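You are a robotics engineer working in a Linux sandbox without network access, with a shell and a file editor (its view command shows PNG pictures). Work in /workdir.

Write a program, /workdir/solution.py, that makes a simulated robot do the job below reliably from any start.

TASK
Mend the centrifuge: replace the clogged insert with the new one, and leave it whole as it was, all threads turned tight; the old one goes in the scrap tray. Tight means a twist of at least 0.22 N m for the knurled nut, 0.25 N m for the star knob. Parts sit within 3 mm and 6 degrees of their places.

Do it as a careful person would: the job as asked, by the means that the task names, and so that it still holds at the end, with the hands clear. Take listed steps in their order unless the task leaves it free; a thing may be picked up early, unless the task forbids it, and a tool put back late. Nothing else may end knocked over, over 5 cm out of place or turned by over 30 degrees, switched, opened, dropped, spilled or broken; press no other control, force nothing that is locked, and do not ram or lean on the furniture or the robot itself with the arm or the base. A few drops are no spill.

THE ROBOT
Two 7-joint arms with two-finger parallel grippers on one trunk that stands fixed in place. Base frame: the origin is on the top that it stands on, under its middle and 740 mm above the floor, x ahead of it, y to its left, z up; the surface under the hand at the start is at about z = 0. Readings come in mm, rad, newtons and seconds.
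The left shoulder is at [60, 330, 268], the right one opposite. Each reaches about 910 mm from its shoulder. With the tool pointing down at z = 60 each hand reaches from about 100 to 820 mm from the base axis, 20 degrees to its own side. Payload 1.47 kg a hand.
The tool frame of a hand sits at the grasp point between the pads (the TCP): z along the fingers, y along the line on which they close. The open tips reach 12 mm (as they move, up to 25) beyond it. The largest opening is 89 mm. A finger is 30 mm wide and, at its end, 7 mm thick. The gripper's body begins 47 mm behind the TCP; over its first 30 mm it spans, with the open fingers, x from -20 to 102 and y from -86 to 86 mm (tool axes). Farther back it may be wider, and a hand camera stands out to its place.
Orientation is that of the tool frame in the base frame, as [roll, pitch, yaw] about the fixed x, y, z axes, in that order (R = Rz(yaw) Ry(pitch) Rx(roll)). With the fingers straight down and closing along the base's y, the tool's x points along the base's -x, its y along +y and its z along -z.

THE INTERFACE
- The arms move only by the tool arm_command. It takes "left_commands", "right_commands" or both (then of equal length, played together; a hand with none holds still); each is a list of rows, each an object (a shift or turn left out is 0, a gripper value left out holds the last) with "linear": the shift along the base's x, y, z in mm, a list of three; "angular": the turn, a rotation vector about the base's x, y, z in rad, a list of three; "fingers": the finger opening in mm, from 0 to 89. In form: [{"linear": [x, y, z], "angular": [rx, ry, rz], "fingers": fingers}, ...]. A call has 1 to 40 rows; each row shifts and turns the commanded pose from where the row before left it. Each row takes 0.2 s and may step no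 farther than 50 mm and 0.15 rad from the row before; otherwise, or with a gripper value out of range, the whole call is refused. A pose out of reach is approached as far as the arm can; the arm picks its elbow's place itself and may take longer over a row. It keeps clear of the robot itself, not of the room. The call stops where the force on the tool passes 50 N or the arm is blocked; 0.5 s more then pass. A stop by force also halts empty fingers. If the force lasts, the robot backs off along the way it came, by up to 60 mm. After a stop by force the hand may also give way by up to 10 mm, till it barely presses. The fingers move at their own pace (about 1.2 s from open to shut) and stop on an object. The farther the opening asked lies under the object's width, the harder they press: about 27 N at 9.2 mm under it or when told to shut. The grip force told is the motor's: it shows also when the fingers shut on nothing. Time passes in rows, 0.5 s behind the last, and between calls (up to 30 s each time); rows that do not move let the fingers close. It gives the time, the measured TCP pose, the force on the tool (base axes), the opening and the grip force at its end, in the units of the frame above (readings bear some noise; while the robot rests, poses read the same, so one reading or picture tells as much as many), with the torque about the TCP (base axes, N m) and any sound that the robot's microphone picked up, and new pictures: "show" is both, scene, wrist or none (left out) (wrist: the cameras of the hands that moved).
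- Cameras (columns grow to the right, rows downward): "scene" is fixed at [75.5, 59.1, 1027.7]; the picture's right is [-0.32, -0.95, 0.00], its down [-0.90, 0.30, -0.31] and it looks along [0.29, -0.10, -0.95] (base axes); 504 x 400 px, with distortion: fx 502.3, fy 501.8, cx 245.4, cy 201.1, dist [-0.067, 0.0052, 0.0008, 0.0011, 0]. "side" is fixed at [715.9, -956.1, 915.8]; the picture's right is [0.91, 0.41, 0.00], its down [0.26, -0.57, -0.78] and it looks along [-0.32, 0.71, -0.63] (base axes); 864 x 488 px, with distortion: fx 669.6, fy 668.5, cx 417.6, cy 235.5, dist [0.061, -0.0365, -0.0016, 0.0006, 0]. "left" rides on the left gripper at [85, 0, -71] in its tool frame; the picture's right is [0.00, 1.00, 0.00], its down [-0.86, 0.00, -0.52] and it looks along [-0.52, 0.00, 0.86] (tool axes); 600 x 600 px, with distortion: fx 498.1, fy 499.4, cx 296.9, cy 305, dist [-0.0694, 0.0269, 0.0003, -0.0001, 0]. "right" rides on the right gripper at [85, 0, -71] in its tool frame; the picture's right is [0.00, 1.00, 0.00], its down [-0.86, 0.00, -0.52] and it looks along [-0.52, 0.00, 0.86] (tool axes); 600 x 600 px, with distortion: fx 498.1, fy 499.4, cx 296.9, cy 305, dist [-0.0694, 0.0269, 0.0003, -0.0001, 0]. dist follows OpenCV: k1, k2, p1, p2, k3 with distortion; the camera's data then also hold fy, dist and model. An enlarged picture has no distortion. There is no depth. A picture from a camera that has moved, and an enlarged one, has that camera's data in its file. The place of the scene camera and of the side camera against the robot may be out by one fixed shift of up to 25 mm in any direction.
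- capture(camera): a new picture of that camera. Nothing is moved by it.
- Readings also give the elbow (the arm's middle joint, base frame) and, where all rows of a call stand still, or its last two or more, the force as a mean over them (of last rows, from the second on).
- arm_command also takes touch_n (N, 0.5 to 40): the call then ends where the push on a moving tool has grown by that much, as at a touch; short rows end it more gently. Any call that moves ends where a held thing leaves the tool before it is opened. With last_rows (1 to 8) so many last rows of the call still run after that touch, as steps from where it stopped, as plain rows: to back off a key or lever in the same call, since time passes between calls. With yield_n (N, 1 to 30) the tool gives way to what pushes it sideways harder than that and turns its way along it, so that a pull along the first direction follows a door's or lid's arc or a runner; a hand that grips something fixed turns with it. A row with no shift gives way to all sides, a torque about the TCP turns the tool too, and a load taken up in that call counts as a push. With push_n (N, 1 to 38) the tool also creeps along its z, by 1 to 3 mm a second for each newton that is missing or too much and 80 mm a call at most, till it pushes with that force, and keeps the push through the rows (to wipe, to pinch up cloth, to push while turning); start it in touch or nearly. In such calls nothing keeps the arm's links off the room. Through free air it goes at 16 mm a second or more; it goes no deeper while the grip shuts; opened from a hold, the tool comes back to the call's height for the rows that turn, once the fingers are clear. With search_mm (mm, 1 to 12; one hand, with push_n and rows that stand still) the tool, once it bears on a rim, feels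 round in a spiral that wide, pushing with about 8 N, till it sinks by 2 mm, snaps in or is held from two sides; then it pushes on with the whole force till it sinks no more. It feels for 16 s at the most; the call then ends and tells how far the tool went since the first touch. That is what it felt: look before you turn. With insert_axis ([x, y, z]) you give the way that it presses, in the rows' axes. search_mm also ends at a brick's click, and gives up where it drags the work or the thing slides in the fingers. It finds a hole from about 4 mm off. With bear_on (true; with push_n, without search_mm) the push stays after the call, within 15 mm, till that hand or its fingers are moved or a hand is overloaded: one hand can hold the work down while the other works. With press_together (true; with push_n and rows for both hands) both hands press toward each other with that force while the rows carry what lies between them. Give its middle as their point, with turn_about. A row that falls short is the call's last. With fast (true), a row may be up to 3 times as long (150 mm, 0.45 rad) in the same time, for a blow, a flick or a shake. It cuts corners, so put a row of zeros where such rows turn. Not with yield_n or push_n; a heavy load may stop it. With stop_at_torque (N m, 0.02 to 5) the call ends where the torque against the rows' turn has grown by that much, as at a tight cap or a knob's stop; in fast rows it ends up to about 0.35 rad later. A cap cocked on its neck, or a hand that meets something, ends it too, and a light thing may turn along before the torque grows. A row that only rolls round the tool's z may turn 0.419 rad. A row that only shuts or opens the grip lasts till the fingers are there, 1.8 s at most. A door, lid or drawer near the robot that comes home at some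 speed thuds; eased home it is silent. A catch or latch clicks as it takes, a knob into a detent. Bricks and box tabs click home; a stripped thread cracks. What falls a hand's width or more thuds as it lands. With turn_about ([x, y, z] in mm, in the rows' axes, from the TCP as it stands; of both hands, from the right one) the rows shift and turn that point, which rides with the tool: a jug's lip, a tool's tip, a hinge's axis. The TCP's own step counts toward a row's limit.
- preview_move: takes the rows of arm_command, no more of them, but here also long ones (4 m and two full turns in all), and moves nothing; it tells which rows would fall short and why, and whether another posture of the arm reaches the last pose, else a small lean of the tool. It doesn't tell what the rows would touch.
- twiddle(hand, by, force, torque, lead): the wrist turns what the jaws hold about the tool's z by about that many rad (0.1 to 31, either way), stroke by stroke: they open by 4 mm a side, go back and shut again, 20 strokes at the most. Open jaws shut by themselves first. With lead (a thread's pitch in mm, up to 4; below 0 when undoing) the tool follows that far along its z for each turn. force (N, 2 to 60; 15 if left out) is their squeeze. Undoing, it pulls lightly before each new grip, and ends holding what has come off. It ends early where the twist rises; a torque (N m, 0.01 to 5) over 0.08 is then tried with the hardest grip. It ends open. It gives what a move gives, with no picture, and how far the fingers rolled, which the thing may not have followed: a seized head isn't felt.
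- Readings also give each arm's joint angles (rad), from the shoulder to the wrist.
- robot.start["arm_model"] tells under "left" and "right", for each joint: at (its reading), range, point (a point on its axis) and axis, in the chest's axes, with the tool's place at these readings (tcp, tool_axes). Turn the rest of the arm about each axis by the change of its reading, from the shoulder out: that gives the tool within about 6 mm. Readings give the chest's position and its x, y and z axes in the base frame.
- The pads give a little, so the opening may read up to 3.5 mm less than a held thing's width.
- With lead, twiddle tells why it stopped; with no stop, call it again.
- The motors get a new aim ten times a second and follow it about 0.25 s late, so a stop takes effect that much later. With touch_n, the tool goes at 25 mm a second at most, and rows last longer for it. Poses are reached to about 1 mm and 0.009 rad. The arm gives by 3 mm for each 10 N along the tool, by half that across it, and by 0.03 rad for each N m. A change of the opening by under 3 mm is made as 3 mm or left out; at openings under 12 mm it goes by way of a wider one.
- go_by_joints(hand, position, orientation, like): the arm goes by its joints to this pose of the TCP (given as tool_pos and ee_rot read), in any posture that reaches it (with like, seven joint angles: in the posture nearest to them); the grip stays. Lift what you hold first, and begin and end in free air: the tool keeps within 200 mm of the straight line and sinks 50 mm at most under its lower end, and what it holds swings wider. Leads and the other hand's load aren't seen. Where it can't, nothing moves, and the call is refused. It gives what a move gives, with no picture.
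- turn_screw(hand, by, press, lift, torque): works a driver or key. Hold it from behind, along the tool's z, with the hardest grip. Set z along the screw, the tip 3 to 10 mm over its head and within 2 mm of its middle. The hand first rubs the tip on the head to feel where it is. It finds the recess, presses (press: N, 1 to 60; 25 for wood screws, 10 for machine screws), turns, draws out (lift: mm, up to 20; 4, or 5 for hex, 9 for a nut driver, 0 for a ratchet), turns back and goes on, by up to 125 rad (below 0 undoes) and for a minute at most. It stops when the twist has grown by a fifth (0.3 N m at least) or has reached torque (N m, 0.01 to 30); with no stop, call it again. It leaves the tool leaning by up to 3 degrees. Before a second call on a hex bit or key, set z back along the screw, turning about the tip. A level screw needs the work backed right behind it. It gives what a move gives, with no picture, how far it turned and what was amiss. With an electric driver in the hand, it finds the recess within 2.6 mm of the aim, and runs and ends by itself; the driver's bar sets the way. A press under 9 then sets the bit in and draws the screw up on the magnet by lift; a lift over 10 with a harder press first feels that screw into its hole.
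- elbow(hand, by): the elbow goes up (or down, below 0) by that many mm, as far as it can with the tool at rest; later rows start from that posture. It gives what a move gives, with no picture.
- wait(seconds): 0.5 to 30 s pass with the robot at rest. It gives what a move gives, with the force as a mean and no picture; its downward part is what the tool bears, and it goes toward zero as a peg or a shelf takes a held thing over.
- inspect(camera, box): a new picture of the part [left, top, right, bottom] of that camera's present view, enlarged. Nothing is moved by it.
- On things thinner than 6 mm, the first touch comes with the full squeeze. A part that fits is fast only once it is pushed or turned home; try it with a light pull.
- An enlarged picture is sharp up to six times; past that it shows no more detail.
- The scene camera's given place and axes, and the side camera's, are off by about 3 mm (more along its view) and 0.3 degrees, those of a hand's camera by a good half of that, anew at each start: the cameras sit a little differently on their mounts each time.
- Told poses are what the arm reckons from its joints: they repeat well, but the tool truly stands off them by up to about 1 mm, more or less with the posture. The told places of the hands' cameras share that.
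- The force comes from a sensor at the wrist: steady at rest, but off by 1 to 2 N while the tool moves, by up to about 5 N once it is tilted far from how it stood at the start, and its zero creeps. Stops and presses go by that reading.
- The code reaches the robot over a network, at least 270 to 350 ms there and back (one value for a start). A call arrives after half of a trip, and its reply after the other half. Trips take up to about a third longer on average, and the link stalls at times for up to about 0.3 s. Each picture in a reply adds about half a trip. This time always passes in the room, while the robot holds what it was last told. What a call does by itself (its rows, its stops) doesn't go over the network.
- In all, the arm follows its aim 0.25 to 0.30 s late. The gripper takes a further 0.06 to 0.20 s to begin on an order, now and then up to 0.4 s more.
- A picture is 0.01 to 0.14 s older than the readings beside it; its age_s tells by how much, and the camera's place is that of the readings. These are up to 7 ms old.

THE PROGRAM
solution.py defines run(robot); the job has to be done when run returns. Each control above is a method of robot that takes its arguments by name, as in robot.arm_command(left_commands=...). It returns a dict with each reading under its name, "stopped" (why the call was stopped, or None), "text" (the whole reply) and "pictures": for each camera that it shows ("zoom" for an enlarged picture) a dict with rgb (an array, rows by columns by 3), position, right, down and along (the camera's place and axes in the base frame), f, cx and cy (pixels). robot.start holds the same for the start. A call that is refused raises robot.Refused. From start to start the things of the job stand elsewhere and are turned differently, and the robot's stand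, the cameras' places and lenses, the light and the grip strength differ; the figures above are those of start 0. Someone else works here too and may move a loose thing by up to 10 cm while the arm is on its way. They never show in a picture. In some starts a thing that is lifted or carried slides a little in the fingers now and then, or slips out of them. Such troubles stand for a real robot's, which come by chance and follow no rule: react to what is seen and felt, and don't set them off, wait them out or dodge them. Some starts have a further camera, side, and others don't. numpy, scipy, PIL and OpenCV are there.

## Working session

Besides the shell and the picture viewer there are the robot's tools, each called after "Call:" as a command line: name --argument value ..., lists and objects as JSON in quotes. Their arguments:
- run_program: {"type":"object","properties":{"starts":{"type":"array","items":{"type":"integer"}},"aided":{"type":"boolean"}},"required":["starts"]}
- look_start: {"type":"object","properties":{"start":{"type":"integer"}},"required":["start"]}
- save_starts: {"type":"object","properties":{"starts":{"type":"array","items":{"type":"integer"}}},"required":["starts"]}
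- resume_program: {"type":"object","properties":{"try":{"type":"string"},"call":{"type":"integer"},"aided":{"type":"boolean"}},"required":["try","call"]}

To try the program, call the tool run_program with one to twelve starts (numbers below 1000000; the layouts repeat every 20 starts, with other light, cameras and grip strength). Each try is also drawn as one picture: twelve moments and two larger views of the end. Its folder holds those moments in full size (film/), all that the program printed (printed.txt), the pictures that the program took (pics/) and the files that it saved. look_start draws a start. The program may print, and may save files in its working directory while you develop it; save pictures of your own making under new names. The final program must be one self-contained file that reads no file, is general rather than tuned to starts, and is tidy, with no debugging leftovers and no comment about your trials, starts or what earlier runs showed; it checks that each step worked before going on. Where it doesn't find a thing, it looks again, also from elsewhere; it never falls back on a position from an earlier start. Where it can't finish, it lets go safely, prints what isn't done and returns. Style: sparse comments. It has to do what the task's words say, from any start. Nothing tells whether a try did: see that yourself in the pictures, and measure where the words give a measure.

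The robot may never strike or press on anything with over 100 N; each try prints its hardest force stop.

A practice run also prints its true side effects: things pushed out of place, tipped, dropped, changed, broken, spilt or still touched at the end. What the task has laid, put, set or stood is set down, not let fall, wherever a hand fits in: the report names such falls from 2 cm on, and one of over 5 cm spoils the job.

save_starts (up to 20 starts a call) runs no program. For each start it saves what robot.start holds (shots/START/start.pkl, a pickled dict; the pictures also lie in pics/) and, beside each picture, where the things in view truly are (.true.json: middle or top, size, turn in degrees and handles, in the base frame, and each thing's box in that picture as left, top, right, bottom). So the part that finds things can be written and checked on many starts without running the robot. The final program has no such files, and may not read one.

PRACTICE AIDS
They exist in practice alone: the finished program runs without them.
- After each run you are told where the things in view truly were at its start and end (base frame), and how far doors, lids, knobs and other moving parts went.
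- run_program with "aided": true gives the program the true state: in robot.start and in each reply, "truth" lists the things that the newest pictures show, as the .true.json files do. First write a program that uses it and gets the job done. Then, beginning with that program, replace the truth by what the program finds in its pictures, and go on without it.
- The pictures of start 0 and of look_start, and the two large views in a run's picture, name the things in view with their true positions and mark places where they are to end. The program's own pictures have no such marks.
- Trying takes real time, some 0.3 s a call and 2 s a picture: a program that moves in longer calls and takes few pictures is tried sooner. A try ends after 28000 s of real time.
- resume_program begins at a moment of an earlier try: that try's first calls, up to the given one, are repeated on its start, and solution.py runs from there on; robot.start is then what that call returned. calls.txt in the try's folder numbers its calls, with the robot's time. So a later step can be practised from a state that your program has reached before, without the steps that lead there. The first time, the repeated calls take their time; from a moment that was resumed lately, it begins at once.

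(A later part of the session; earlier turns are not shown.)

View /workdir/pics/a.png

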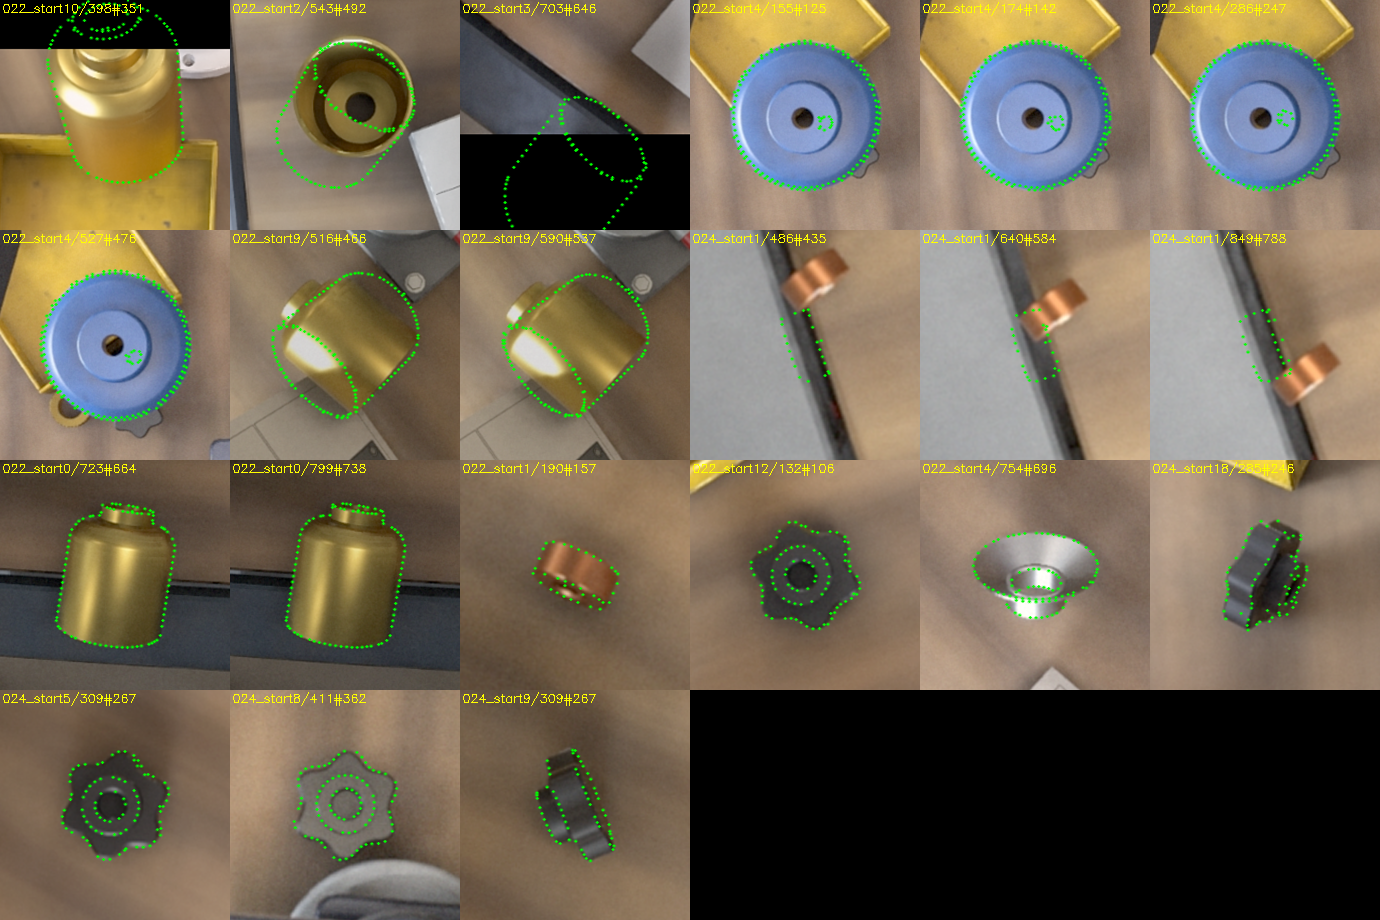

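```bash
cd /workdir; ls; wc -l src/*.py; cat dev/build.sh; cat src/a_vision.py
```

```text
dev
log.txt
pics
runs
shots
solution.py
src
start0
t0.py
   469 src/a_vision.py
   269 src/b_arm.py
   330 src/c_table.py
  1662 src/clean.py
   594 src/d_job.py
    98 src/z_debug.py
    55 src/z_exp.py
    77 src/z_exp2.py
  3554 total
#!/bin/sh
cd /workdir/src
cat a_vision.py b_arm.py c_table.py d_job.py > clean.py
if [ "$1" = clean ]; then cp clean.py ../solution.py; else cat clean.py z_debug.py $1 > ../solution.py; fi
python3 -m pyflakes clean.py 2>/dev/null; python3 -c "import clean"
"""Strips the oil centrifuge, swaps its clogged insert for the new one and builds it up again."""
import copy
from contextlib import suppress
from dataclasses import dataclass, replace
from itertools import product

import cv2
import numpy as np
from scipy.ndimage import maximum_filter1d
from scipy.spatial.transform import Rotation

UP = np.array([0.0, 0.0, 1.0])
SPINDLE_TIP, NUT_SEAT, COVER_SEAT, KNOB_SEAT, PITCH, TRAY_FLOOR = 185.0, 122.0, 28.0, 169.0, 1.5, 4.0


def unit(v):
    return v / np.maximum(np.linalg.norm(v, axis=-1, keepdims=True), 1e-9)


def at(xy, z):
    return np.array([xy[0], xy[1], z], float)


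def gap(a, b):
    return float(np.hypot(a[0] - b[0], a[1] - b[1]))


def spin(degrees):
    return Rotation.from_euler("z", degrees, degrees=True).as_matrix()


def finger_reach(opening):
    """How far the fingertips stand beyond the TCP."""
    return np.sqrt(55.0 ** 2 - (35.465 - (89 - opening) / 2) ** 2) - 30.04


# ---------------------------------------------------------------- shapes

class Lathe:
    """A turned part, given by its section: (radius, height) corners, anticlockwise."""
    turns = (0,)

    def __init__(self, corners, chamfer=0.5):
        corners = np.array(corners, float)
        section, self.creases = [], []
        for last, here, following in zip(np.roll(corners, 1, axis=0), corners, np.roll(corners, -1, axis=0)):
            a, b = unit(here - last), unit(following - here)
            if a[0] * b[1] - a[1] * b[0] > 0 and a @ b < 0.5 and here[0] > 1:
                self.creases.append(len(section))
                section += [here - chamfer * a, here + chamfer * b]
            else:
                section.append(here)
        self.section = np.array(section)
        self.sides = np.roll(self.section, -1, axis=0) - self.section
        self.normals = unit(self.sides[:, ::-1] * [1, -1])
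        self.radius, self.height = corners.max(axis=0)
        self.mouth = min((r, z) for r, z in corners if r > 1)[1]  # the height at which its bore begins
        grid = np.zeros((int(self.height * 4) + 12, int(self.radius * 4) + 12), np.uint8)
        cv2.fillPoly(grid, [np.int32(np.round(self.section * 4)) + [0, 4]], 1)
        self.grid = cv2.erode(grid, np.ones((4, 4), np.uint8))

    def extent(self, pose):
        """The heights of its lowest and its highest point."""
        middles = pose.foot[2] + self.section[:, 1] * pose.axes[2, 2]
        rims = self.section[:, 0] * np.sin(np.radians(pose.lean))
        return (middles - rims).min(), (middles + rims).max()

    def hides(self, points, eye):
        steps = np.arange(1.0, 2 * self.radius + self.height, 1.0)[:, None]
        way = points[:, None] + steps * unit(eye - points)[:, None]
        row = np.clip(way[..., 2] * 4 + 5, 0, self.grid.shape[0] - 1).astype(int)
        col = np.clip(np.hypot(way[..., 0], way[..., 1]) * 4 + 1, 0, self.grid.shape[1] - 1).astype(int)
        return self.grid[row, col].any(axis=1)

    def edges(self, eye, step):
        """Point, tangent and weight, a row for each, along the outline and the creases seen from eye."""
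        far, bearing = max(np.hypot(eye[0], eye[1]), 1e-6), np.arctan2(eye[1], eye[0])
        rows = []

        def ring(r, z, normals, keep, weight):
            a = np.linspace(0, 2 * np.pi, int(2 * np.pi * r / step) + 6, endpoint=False)
            a = a[keep(*[n[0] * (far * np.cos(a) - r) + n[1] * (eye[2] - z) > 0 for n in normals])] + bearing
            one = np.ones(len(a))
            rows.append(np.c_[r * np.cos(a), r * np.sin(a), z * one, -np.sin(a), np.cos(a), 0 * one, weight * one])

        for i, (r, z) in enumerate(self.section):
            before, after, side = self.normals[i - 1], self.normals[i], self.sides[i]
            if before[0] * after[1] - before[1] * after[0] > 0 and r > 1:
                ring(r, z, (before, after), np.not_equal, 1.0)
            if 0.5 <= before @ after < 0.6 and i not in self.creases and i - 1 not in self.creases:
                ring(r, z, (before, after), np.logical_and, 0.4)
            if i in self.creases:
                ring(*(self.section[i] + side / 2), (before, self.normals[(i + 1) % len(self.normals)]),
                     np.logical_and, 0.4)
            level = (after[0] * r + after[1] * (z - eye[2])) / (after[0] * far) if after[0] > 0.05 else 2
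            for a in (bearing + np.arccos(level), bearing - np.arccos(level)) if abs(level) < 1 else ():
                plane = np.array([[np.cos(a), np.sin(a), 0], UP])
                start, run = [r, z] @ plane, side @ plane
                count = int(np.linalg.norm(np.cross(run, unit(eye - start))) / step + 0.5)
                share = (np.arange(count)[:, None] + 0.5) / max(count, 1)
                rows.append(np.c_[start + share * run, np.tile(unit(run), (count, 1)), np.ones(count)])
        rows = np.vstack(rows)
        return rows[~self.hides(rows[:, :3], eye)]


class Star(Lathe):
    """The knob: six chamfered lobes on a hub."""
    turns = range(-30, 30, 10)

    def __init__(self):
        super().__init__([(6.5, 0), (12.5, 0), (12.5, 9), (22, 9), (22, 22), (0, 22), (0, 16), (6.5, 16)])
        self.radius = 24.5
        self.profile = [(-1.0, 9.1), (0, 10.1), (0, 20.3), (-1.7, 21.9)]

    def edges(self, eye, step):
        a = np.linspace(0, 2 * np.pi, 6 * int(28 / step + 1), endpoint=False)
        rim = (22.1 + 2.4 * np.cos(6 * a))[:, None] * np.c_[np.cos(a), np.sin(a), 0 * a]
        along = unit(np.roll(rim, -1, axis=0) - np.roll(rim, 1, axis=0))
        out = np.cross(along, UP)
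        rings = [rim + inset * out + z * UP for inset, z in self.profile]
        faces = [-UP, out - UP, out, out + UP, UP]

        def facing(k, ring):
            return (faces[k] * (eye - ring)).sum(axis=1) > 0

        rows = super().edges(eye, step)
        rows = [rows[np.hypot(rows[:, 0], rows[:, 1]) < 15]]
        for k, ring in enumerate(rings):
            rows.append(np.c_[ring, along, np.ones(len(a))][facing(k, ring) != facing(k + 1, ring)])
        for k in (0, 2):
            ring = (rings[k] + rings[k + 1]) / 2
            rows.append(np.c_[ring, along, np.full(len(a), 0.15)][facing(k, ring) & facing(k + 2, ring)])
        return np.vstack(rows)


class Box:
    def __init__(self, length, width, height, wall):
        self.half, self.height, self.wall = np.array([length, width]) / 2, height, wall
        self.radius = np.hypot(*self.half)
        self.turns = range(0, 90 if length == width else 180, 5)

    def edges(self, eye, step):
        rows = []
        for k in range(4):
            turn, out, half = spin(90 * k), self.half[k % 2], self.half[1 - k % 2]
            s = np.arange(-half + step, half - step / 2, 2 * step)
            one = np.ones(len(s))
            for x, z in ((out, 0 if eye @ turn[:, 0] > out else self.height), (out - self.wall, self.height)):
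                rows.append(np.c_[np.c_[x * one, s, z * one] @ turn.T, one[:, None] * turn[:, 1], one])
        return np.vstack(rows)


KNOB = Star()
COVER = Lathe([(46, 0), (48, 0), (48, 111.5), (47.2, 114.3), (44.8, 118), (40.5, 122), (23, 124), (21, 126),
               (21, 141), (6.5, 141), (6.5, 120), (38, 117), (46, 105)])
COLLAR = Lathe([(7, 0), (14.5, 0), (14.5, 12.2), (7, 12.2)])
NUT = Lathe([(11.1, 0), (18.7, 0), (18.7, 13), (11.1, 13)])
BOWL = Lathe([(34.5, 0), (36.5, 0), (36.5, 62.3), (35.5, 65.3), (32.5, 69.8), (28, 73), (20, 75), (18, 77),
              (18, 84), (11.3, 84), (11.3, 70), (28, 69), (34, 60)])
CONE = Lathe([(28, 0), (30, 0), (30, 1.6), (15, 11.6), (15, 22), (12.2, 22), (12.2, 11)], 0.3)
INSERT = Lathe([(11.5, 0), (32, 0), (32, 40.2), (30, 40.2), (30, 3), (14.45, 3), (14.45, 54), (11.5, 54)])
BASE = Lathe([(0, 0), (50, 0), (50, 28), (13, 45), (6, SPINDLE_TIP), (0, SPINDLE_TIP)])
TRAY, PLATE = Box(150, 150, 30, 2), Box(158, 122, 6, 0)


# ---------------------------------------------------------------- pictures

@dataclass
class Pose:
    foot: np.ndarray
    axes: np.ndarray
    support: float = 0.0

    @property
    def lean(self):
        return float(np.degrees(np.arccos(np.clip(self.axes[2, 2], -1, 1))))

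    @property
    def yaw(self):
        return float(np.degrees(np.arctan2(self.axes[1, 0], self.axes[0, 0])))

    def place(self, points):
        return self.foot + points @ self.axes.T

    def own(self, points):
        return (points - self.foot) @ self.axes


def upright(foot, yaw=0.0):
    return Pose(np.array(foot, float), spin(yaw))


class View:
    """A picture of a hand camera. mount is the camera's shift from its told place, in tool axes."""
    BINS = 12

    def __init__(self, picture, tcp, tool, opening, mount):
        self.rgb = np.asarray(picture["rgb"])
        self.size = np.array(self.rgb.shape[1::-1])
        u, _, v = np.linalg.svd(np.array([picture[k] for k in ("right", "down", "along")], float))
        self.axes = u @ v
        self.told = np.array(picture["position"], float)
        self.focal = np.array([picture["f"], picture.get("fy", picture["f"])], float)
        self.centre = np.array([picture["cx"], picture["cy"]], float)
        self.dist = np.array(picture.get("dist", np.zeros(5)), float)
        self.tcp, self.tool, self.opening, self.mount = tcp, tool, opening, mount
        self.smooth = cv2.GaussianBlur(np.sqrt(self.rgb.astype(np.float32) / 255), (0, 0), 0.8)
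        self.covered = self.finger_mask()
        logs = np.log(cv2.GaussianBlur(self.rgb.astype(np.float32), (0, 0), 1.5) + 8)
        self.warmth, self.green = logs[..., 0] - logs[..., 2], logs[..., 1] - (logs[..., 0] + logs[..., 2]) / 2
        self.oriented = []

    @property
    def eye(self):
        return self.told + self.tool @ self.mount

    def project(self, points):
        local = (points - self.eye) @ self.axes.T
        depth = np.maximum(local[..., 2], 1e-3)
        x, y = np.clip(local[..., 0] / depth, -1.5, 1.5), np.clip(local[..., 1] / depth, -1.5, 1.5)
        k1, k2, p1, p2, _ = self.dist
        r2 = x * x + y * y
        scale = 1 + r2 * (k1 + k2 * r2)
        bent = np.stack([x * scale + 2 * p1 * x * y + p2 * (r2 + 2 * x * x),
                         y * scale + 2 * p2 * x * y + p1 * (r2 + 2 * y * y)], axis=-1)
        return bent * self.focal + self.centre

    def on_level(self, pixels, z):
        matrix = np.array([[self.focal[0], 0, self.centre[0]], [0, self.focal[1], self.centre[1]], [0, 0, 1]])
        flat = cv2.undistortPoints(np.array(pixels, float).reshape(-1, 1, 2), matrix, self.dist).reshape(-1, 2)
        rays = np.c_[flat, np.ones(len(flat))] @ self.axes
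        return self.eye + rays * ((z - self.eye[2]) / np.minimum(rays[:, 2:], -0.05))

    def outline_mask(self, points, grow=0):
        mask = np.zeros(self.rgb.shape[:2], np.uint8)
        hull = cv2.convexHull(np.int32(np.round(self.project(points))))
        cv2.fillConvexPoly(mask, hull, 1)
        if grow:
            cv2.polylines(mask, [hull], True, 1, 2 * grow)
        return mask > 0

    def without(self, shape, pose):
        """The same view with a thing in the foreground blanked out."""
        other = copy.copy(self)
        other.covered = self.covered | self.outline_mask(self.edges_of(shape, pose, 6)[0], 4)
        return other

    def finger_mask(self):
        mask = np.zeros(self.rgb.shape[:2], bool)
        inner, tip = self.opening / 2, finger_reach(self.opening)
        for width, end in ((7, tip), (13, tip - 12), (40, tip - 42)):
            for side in (1, -1):
                corners = np.array([(x, side * y, z) for x in (-15, 15) for y in (inner, inner + width)
                                    for z in (end, -45)])
                mask |= self.outline_mask(self.tcp + corners @ self.tool.T, 2)
        return mask

    def lookup(self, points, border=3):
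        """Pixel rows and columns of points, and which of them are in sight."""
        pixels = self.project(points)
        inside = ((pixels > border) & (pixels < self.size - 1 - border)).all(axis=-1)
        col, row = np.moveaxis(np.clip(pixels + 0.5, 0, self.size - 1).astype(np.int32), -1, 0)
        return row, col, inside & ~self.covered[row, col]

    def change_since(self, earlier):
        """The pixels that differ from an earlier view from about the same place; shadows count for less."""
        grid = np.dstack(np.meshgrid(*map(np.arange, self.size)))
        same = np.float32(earlier.project(self.on_level(grid, 0))).reshape(grid.shape)
        ratio = np.log((self.smooth + 0.05) / (cv2.remap(earlier.smooth, same, None, cv2.INTER_LINEAR) + 0.05))
        ratio = cv2.GaussianBlur(ratio - np.median(ratio, axis=(0, 1)), (0, 0), 1.5)
        shared = ((same > 2) & (same < self.size - 3)).all(axis=2) & ~self.covered & ~earlier.covered
        return shared & (np.ptp(ratio, axis=2) + 0.3 * np.abs(ratio.mean(axis=2)) > 0.1)

    def blobs(self, mask, shape):
        """The places on the table where a mask has a patch of about a shape's size."""
        size = max(shape.radius, shape.height / 2) * self.focal[0] / self.eye[2]
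        inner, outer = [cv2.GaussianBlur(np.float32(mask), (0, 0), k * size) for k in (0.5, 1.3)]
        score = inner - outer
        peaks = np.argwhere((score == cv2.dilate(score, np.ones((int(size), int(size))))) & (score > 0.18))
        return [self.on_level(peak[::-1], 0.8 * shape.radius)[0] for peak in sorted(peaks, key=lambda p: -score[tuple(p)])]

    def edge_maps(self):
        """Edge strength, 0 to 1, for each direction of the edge's normal."""
        if not self.oriented:
            gx, gy = [cv2.Sobel(self.smooth, cv2.CV_32F, *d, scale=1 / 8) for d in ((1, 0), (0, 1))]
            xx, xy, yy = [cv2.GaussianBlur((a * b).mean(axis=2), (0, 0), 1.0) for a, b in ((gx, gx), (gx, gy), (gy, gy))]
            maps = []
            for a in np.arange(self.BINS) * np.pi / self.BINS:
                c, s = np.cos(a), np.sin(a)
                across = np.sqrt(np.maximum(xx * c * c + 2 * xy * c * s + yy * s * s, 0))
                along = np.sqrt(np.maximum(xx * s * s - 2 * xy * c * s + yy * c * c, 0))
                strength = np.maximum(across - 1.5 * along, 0) ** 2
                maps.append(np.float32(strength / (strength + 0.006 ** 2)))
            self.oriented.append(np.array(maps))
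        return self.oriented[0]

    def bins(self, normals):
        return np.int32(np.round(np.arctan2(normals[:, 1], normals[:, 0]) * self.BINS / np.pi)) % self.BINS

    def edges_of(self, shape, pose, spacing):
        """A shape's edge points, about spacing pixels apart, their normals in the picture and weights."""
        eye = pose.own(self.eye)
        step = spacing * np.linalg.norm(eye - shape.height / 2 * UP) / self.focal[0]
        rows = shape.edges(eye, max(step, 0.7))
        if pose.lean > 20:  # rings seen edge on would count many times over
            rows = rows[np.unique(self.project(pose.place(rows[:, :3])) // spacing @ [1, 4096], return_index=True)[1]]
        points = pose.place(rows[:, :3])
        run = unit(self.project(points + 0.1 * rows[:, 3:6] @ pose.axes.T) - self.project(points))
        return points, run[:, ::-1] * [1, -1], rows[:, 6]

    def nearest_edges(self, pixels, normals, span):
        """Distance along each normal to the best edge within span pixels, and that edge's strength."""
        offsets = np.arange(-span - 1, span + 1.01, 0.5)
        line = pixels[:, None] + offsets[:, None] * normals[:, None]
        tangents = (normals[:, ::-1] * [1, -1])[:, None]
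        profile = sum(cv2.remap(self.smooth, np.float32(line + t * tangents), None, cv2.INTER_CUBIC,
                                borderMode=cv2.BORDER_REPLICATE) for t in (-2, -1, 0, 1, 2)) / 5
        slope = np.sqrt(((profile[:, 2:] - profile[:, :-2]) ** 2).mean(axis=2))
        left, middle, right = slope[:, :-2], slope[:, 1:-1], slope[:, 2:]
        offsets = offsets[2:-2]
        peaks = np.sqrt(middle) * ((middle >= left) & (middle >= right)) * np.exp(-(offsets / span) ** 2)
        best = np.arange(len(pixels)), peaks.argmax(axis=1)
        bend = np.minimum(left[best] - 2 * middle[best] + right[best], -1e-9)
        strength = (middle[best] * (peaks[best] > 0)) ** 2
        fine = np.clip(0.25 * (left[best] - right[best]) / bend, -0.25, 0.25)
        return offsets[best[1]] + fine, strength / (strength + 0.006 ** 2)


def support(view, shape, pose):
    """How well a shape's edges show in the picture, 0 to 1, and the share of them that is in sight."""
    points, normals, _ = view.edges_of(shape, pose, 4)
    row, col, seen = view.lookup(points, 5)
    if seen.sum() < 8:
        return 0.0, 0.0
    slack = min(0.4 * view.focal[0] / np.linalg.norm(points.mean(axis=0) - view.eye), 3)
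    row, col, normals = row[seen], col[seen], normals[seen]
    shown = [view.edge_maps()[view.bins(normals), row + dy, col + dx]
             for dx, dy in (np.int32(np.round(k * slack * normals)).T for k in (-1, 0, 1))]
    return float(np.max(shown, axis=0).mean()), float(seen.mean())


def sweep(view, shape, pose, reach, count=1, plane=np.eye(3)[:2]):
    """The best places for a shape that is shifted in a plane by up to reach; the best comes first."""
    maps = view.edge_maps()
    pixel = np.linalg.norm(pose.place(shape.height / 2 * UP) - view.eye) / view.focal[0]
    step, tile = 2.0 * pixel, min(reach, 50 * pixel) + 1e-3
    s = np.arange(-tile, tile, step)
    shifts = np.array([(x, y) for x in s for y in s]) @ plane
    rings = np.ceil(reach / tile / 2 - 0.5)
    tiles = 2 * tile * np.arange(-rings, rings + 1)
    found = []
    for corner in np.array([(x, y) for x in tiles for y in tiles]) @ plane:
        base = replace(pose, foot=pose.foot + corner)
        astray = np.abs(view.project(base.place(shape.height / 2 * UP)) - view.centre).max()
        if np.linalg.norm(corner) > reach + tile or astray > 0.6 * view.size[0]:
            continue
        points, normals, _ = view.edges_of(shape, base, max(4.0, shape.radius / pixel / 6))
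        row, col, seen = view.lookup(points + shifts[:, None])
        score = np.where(seen, maps[view.bins(normals), row, col], 0.15).mean(axis=1)
        score[np.linalg.norm(shifts + corner, axis=1) > reach + step] = 0
        for _ in range(min(count, 3)):
            i = score.argmax()
            found.append(Pose(base.foot + shifts[i], pose.axes, float(score[i])))
            score[np.linalg.norm(shifts - shifts[i], axis=1) < 5 * step] = 0
    return sorted(found, key=lambda f: -f.support)[:count]


def residuals(view, shape, pose, span):
    """Edge misses in pixels, their weights, and their change with a shift and a turn of the shape."""
    points, normals, weights = view.edges_of(shape, pose, 4)
    seen = view.lookup(points)[2]
    points, normals, weights = points[seen], normals[seen], weights[seen]
    if not len(points):
        return np.zeros(0), np.zeros(0), np.zeros((0, 6))
    pixels = view.project(points)
    miss, strength = view.nearest_edges(pixels, normals, span)
    shift = np.stack([((view.project(points + 0.1 * e) - pixels) * normals).sum(axis=1) / 0.1 for e in np.eye(3)], 1)
    turn = np.cross(points - pose.place(shape.height / 2 * UP), shift)
    return miss, weights * strength / (1 + (miss / (0.4 * span)) ** 2), np.c_[shift, turn]


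def solve(miss, weight, change, damping):
    return np.linalg.solve(change.T @ (change * weight[:, None]) + np.diag(damping), change.T @ (weight * miss))


def refine(views, shape, pose, free="xy", spans=(8, 6, 4, 4, 3, 3, 3)):
    """Fits a shape to the edges in the views. free: shifts x, y, z and turns a, b, c about those axes."""
    columns = ["xyzabc".index(k) for k in free]
    for span in spans:
        miss, weight, change = map(np.concatenate, zip(*[residuals(v, shape, pose, span) for v in views]))
        move = np.zeros(6)
        move[columns] = solve(miss, weight, change[:, columns], np.array([1, 1, 1, 400, 400, 400])[columns])
        middle = pose.place(shape.height / 2 * UP) + move[:3]
        axes = Rotation.from_rotvec(move[3:]).as_matrix() @ pose.axes
        pose = Pose(middle - axes[:, 2] * shape.height / 2, axes)
    marks = np.array([support(v, shape, pose) for v in views])
    share = marks[:, 1].sum()
    return replace(pose, support=float(marks.prod(axis=1).sum() / max(share, 0.6)))


def calibrate(views, knob):
    """Finds the camera's mount, the centrifuge's axis and the knob's angle from views all round it."""
    mount, foot, yaw = views[0].mount, knob.foot.copy(), knob.yaw
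    for span in (12, 8, 6, 4, 4, 3, 3, 3):
        fits = []
        for view in views:
            knob = upright(foot, yaw)
            for shown, shape, pose in ((view, KNOB, knob), (view.without(KNOB, knob), COVER, upright(at(foot, COVER_SEAT)))):
                miss, weight, change = residuals(shown, shape, pose, span)
                fits.append((miss, weight, np.c_[-change[:, :3] @ view.tool, change[:, :2], change[:, 5]]))
        move = solve(*map(np.concatenate, zip(*fits)), [2, 2, 2, 1, 1, 400])
        mount += move[:3]
        foot[:2] += move[3:5]
        yaw += np.degrees(move[5])
    return refine(views, KNOB, upright(foot, yaw), "c", (3,))


def match(views, shape, pose, reach, free="xy", plane=np.eye(3)[:2], count=3):
    """The best fit of a shape within reach of a pose; the first view leads."""
    guesses = [guess for turn in shape.turns
               for guess in sweep(views[0], shape, replace(pose, axes=pose.axes @ spin(turn)), reach, count, plane)]
    guesses = sorted(guesses, key=lambda guess: -guess.support)[:count]
    free += "c" if len(shape.turns) > 1 else ""
    return max([refine(views, shape, guess, free) for guess in guesses] or [replace(pose, support=0.0)],
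               key=lambda fit: fit.support)


def leanings(shape, lean):
    return [Rotation.from_euler("zyz", [turn, lean, toward], degrees=True).as_matrix()
            for toward, turn in product(range(0, 360, 15) if lean % 180 else [0], shape.turns[::2])]


def match_any(views, shape, poses, reach):
    """Free fits from those of the poses that do best within reach."""
    guesses = sorted([guess for pose in poses for guess in sweep(views[0], shape, pose, reach)], key=lambda g: -g.support)
    return [refine(views, shape, guess, "xyzabc", (10, 8, 8, 6, 6, 4, 4, 3, 3, 3)) for guess in guesses[:3]]


def match_fallen(views, shape, spot, reach):
    """The best fit of a part that has come to rest near a spot on the floor, whichever way up."""
    fits = []
    for lean in (0, 30, 90) if shape in (NUT, COLLAR) else (0, 30, 90, 130, 180):
        poses = [Pose(spot - at(axes[:, 2] * shape.height / 2, shape.extent(Pose(np.zeros(3), axes))[0]), axes)
                 for axes in leanings(shape, lean)]
        for fit in match_any(views, shape, poses, reach):
            sunk = spot[2] - shape.extent(fit)[0]
            if sunk > 2:
                fit = refine(views, shape, replace(fit, foot=fit.foot + sunk * UP))
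            hub = shape is KNOB and fit.lean > 165  # its outline alone would pass for an upright knob's
            fits.append((fit.support - 0.03 * max(sunk - 2, 0) + 0.02 * (fit.lean < 10) + 0.1 * hub, fit))
    return max(fits or [(0, upright(spot))], key=lambda entry: entry[0])[1]


def match_hanging(views, shape, hook):
    """Fits of a part that has caught askew with the mouth of its bore near a point."""
    return [fit for lean in (8, 22, 38) for fit in
            match_any(views, shape, [Pose(hook - shape.mouth * axes[:, 2], axes) for axes in leanings(shape, lean)], 14)]


def match_held(view, shape, pose, grip):
    """The fit of a held part, which may have slid along the pads or swung about the height grip."""
    plane, pivot = view.tool.T[[0, 2]], pose.place(grip * UP)
    fits = [refine([view], shape, pose, "xyz"), match([view], shape, pose, 16, "xyz", plane, 4)]
    for swing in range(-72, 73, 12) if max(fit.support for fit in fits) < 0.8 else ():
        turn = Rotation.from_rotvec(np.radians(swing) * view.tool[:, 1]).as_matrix()
        fit = match([view], shape, Pose(pivot + turn @ (pose.foot - pivot), turn @ pose.axes), 8, "xyzab", plane, 1)
        if fit.axes[:, 2] @ pose.axes[:, 2] < np.cos(np.radians(6)):
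            fits.append(replace(fit, support=fit.support - 0.1))
    return max(fits, key=lambda fit: fit.support - 0.01 * np.linalg.norm(fit.place(grip * UP) - pivot))
```

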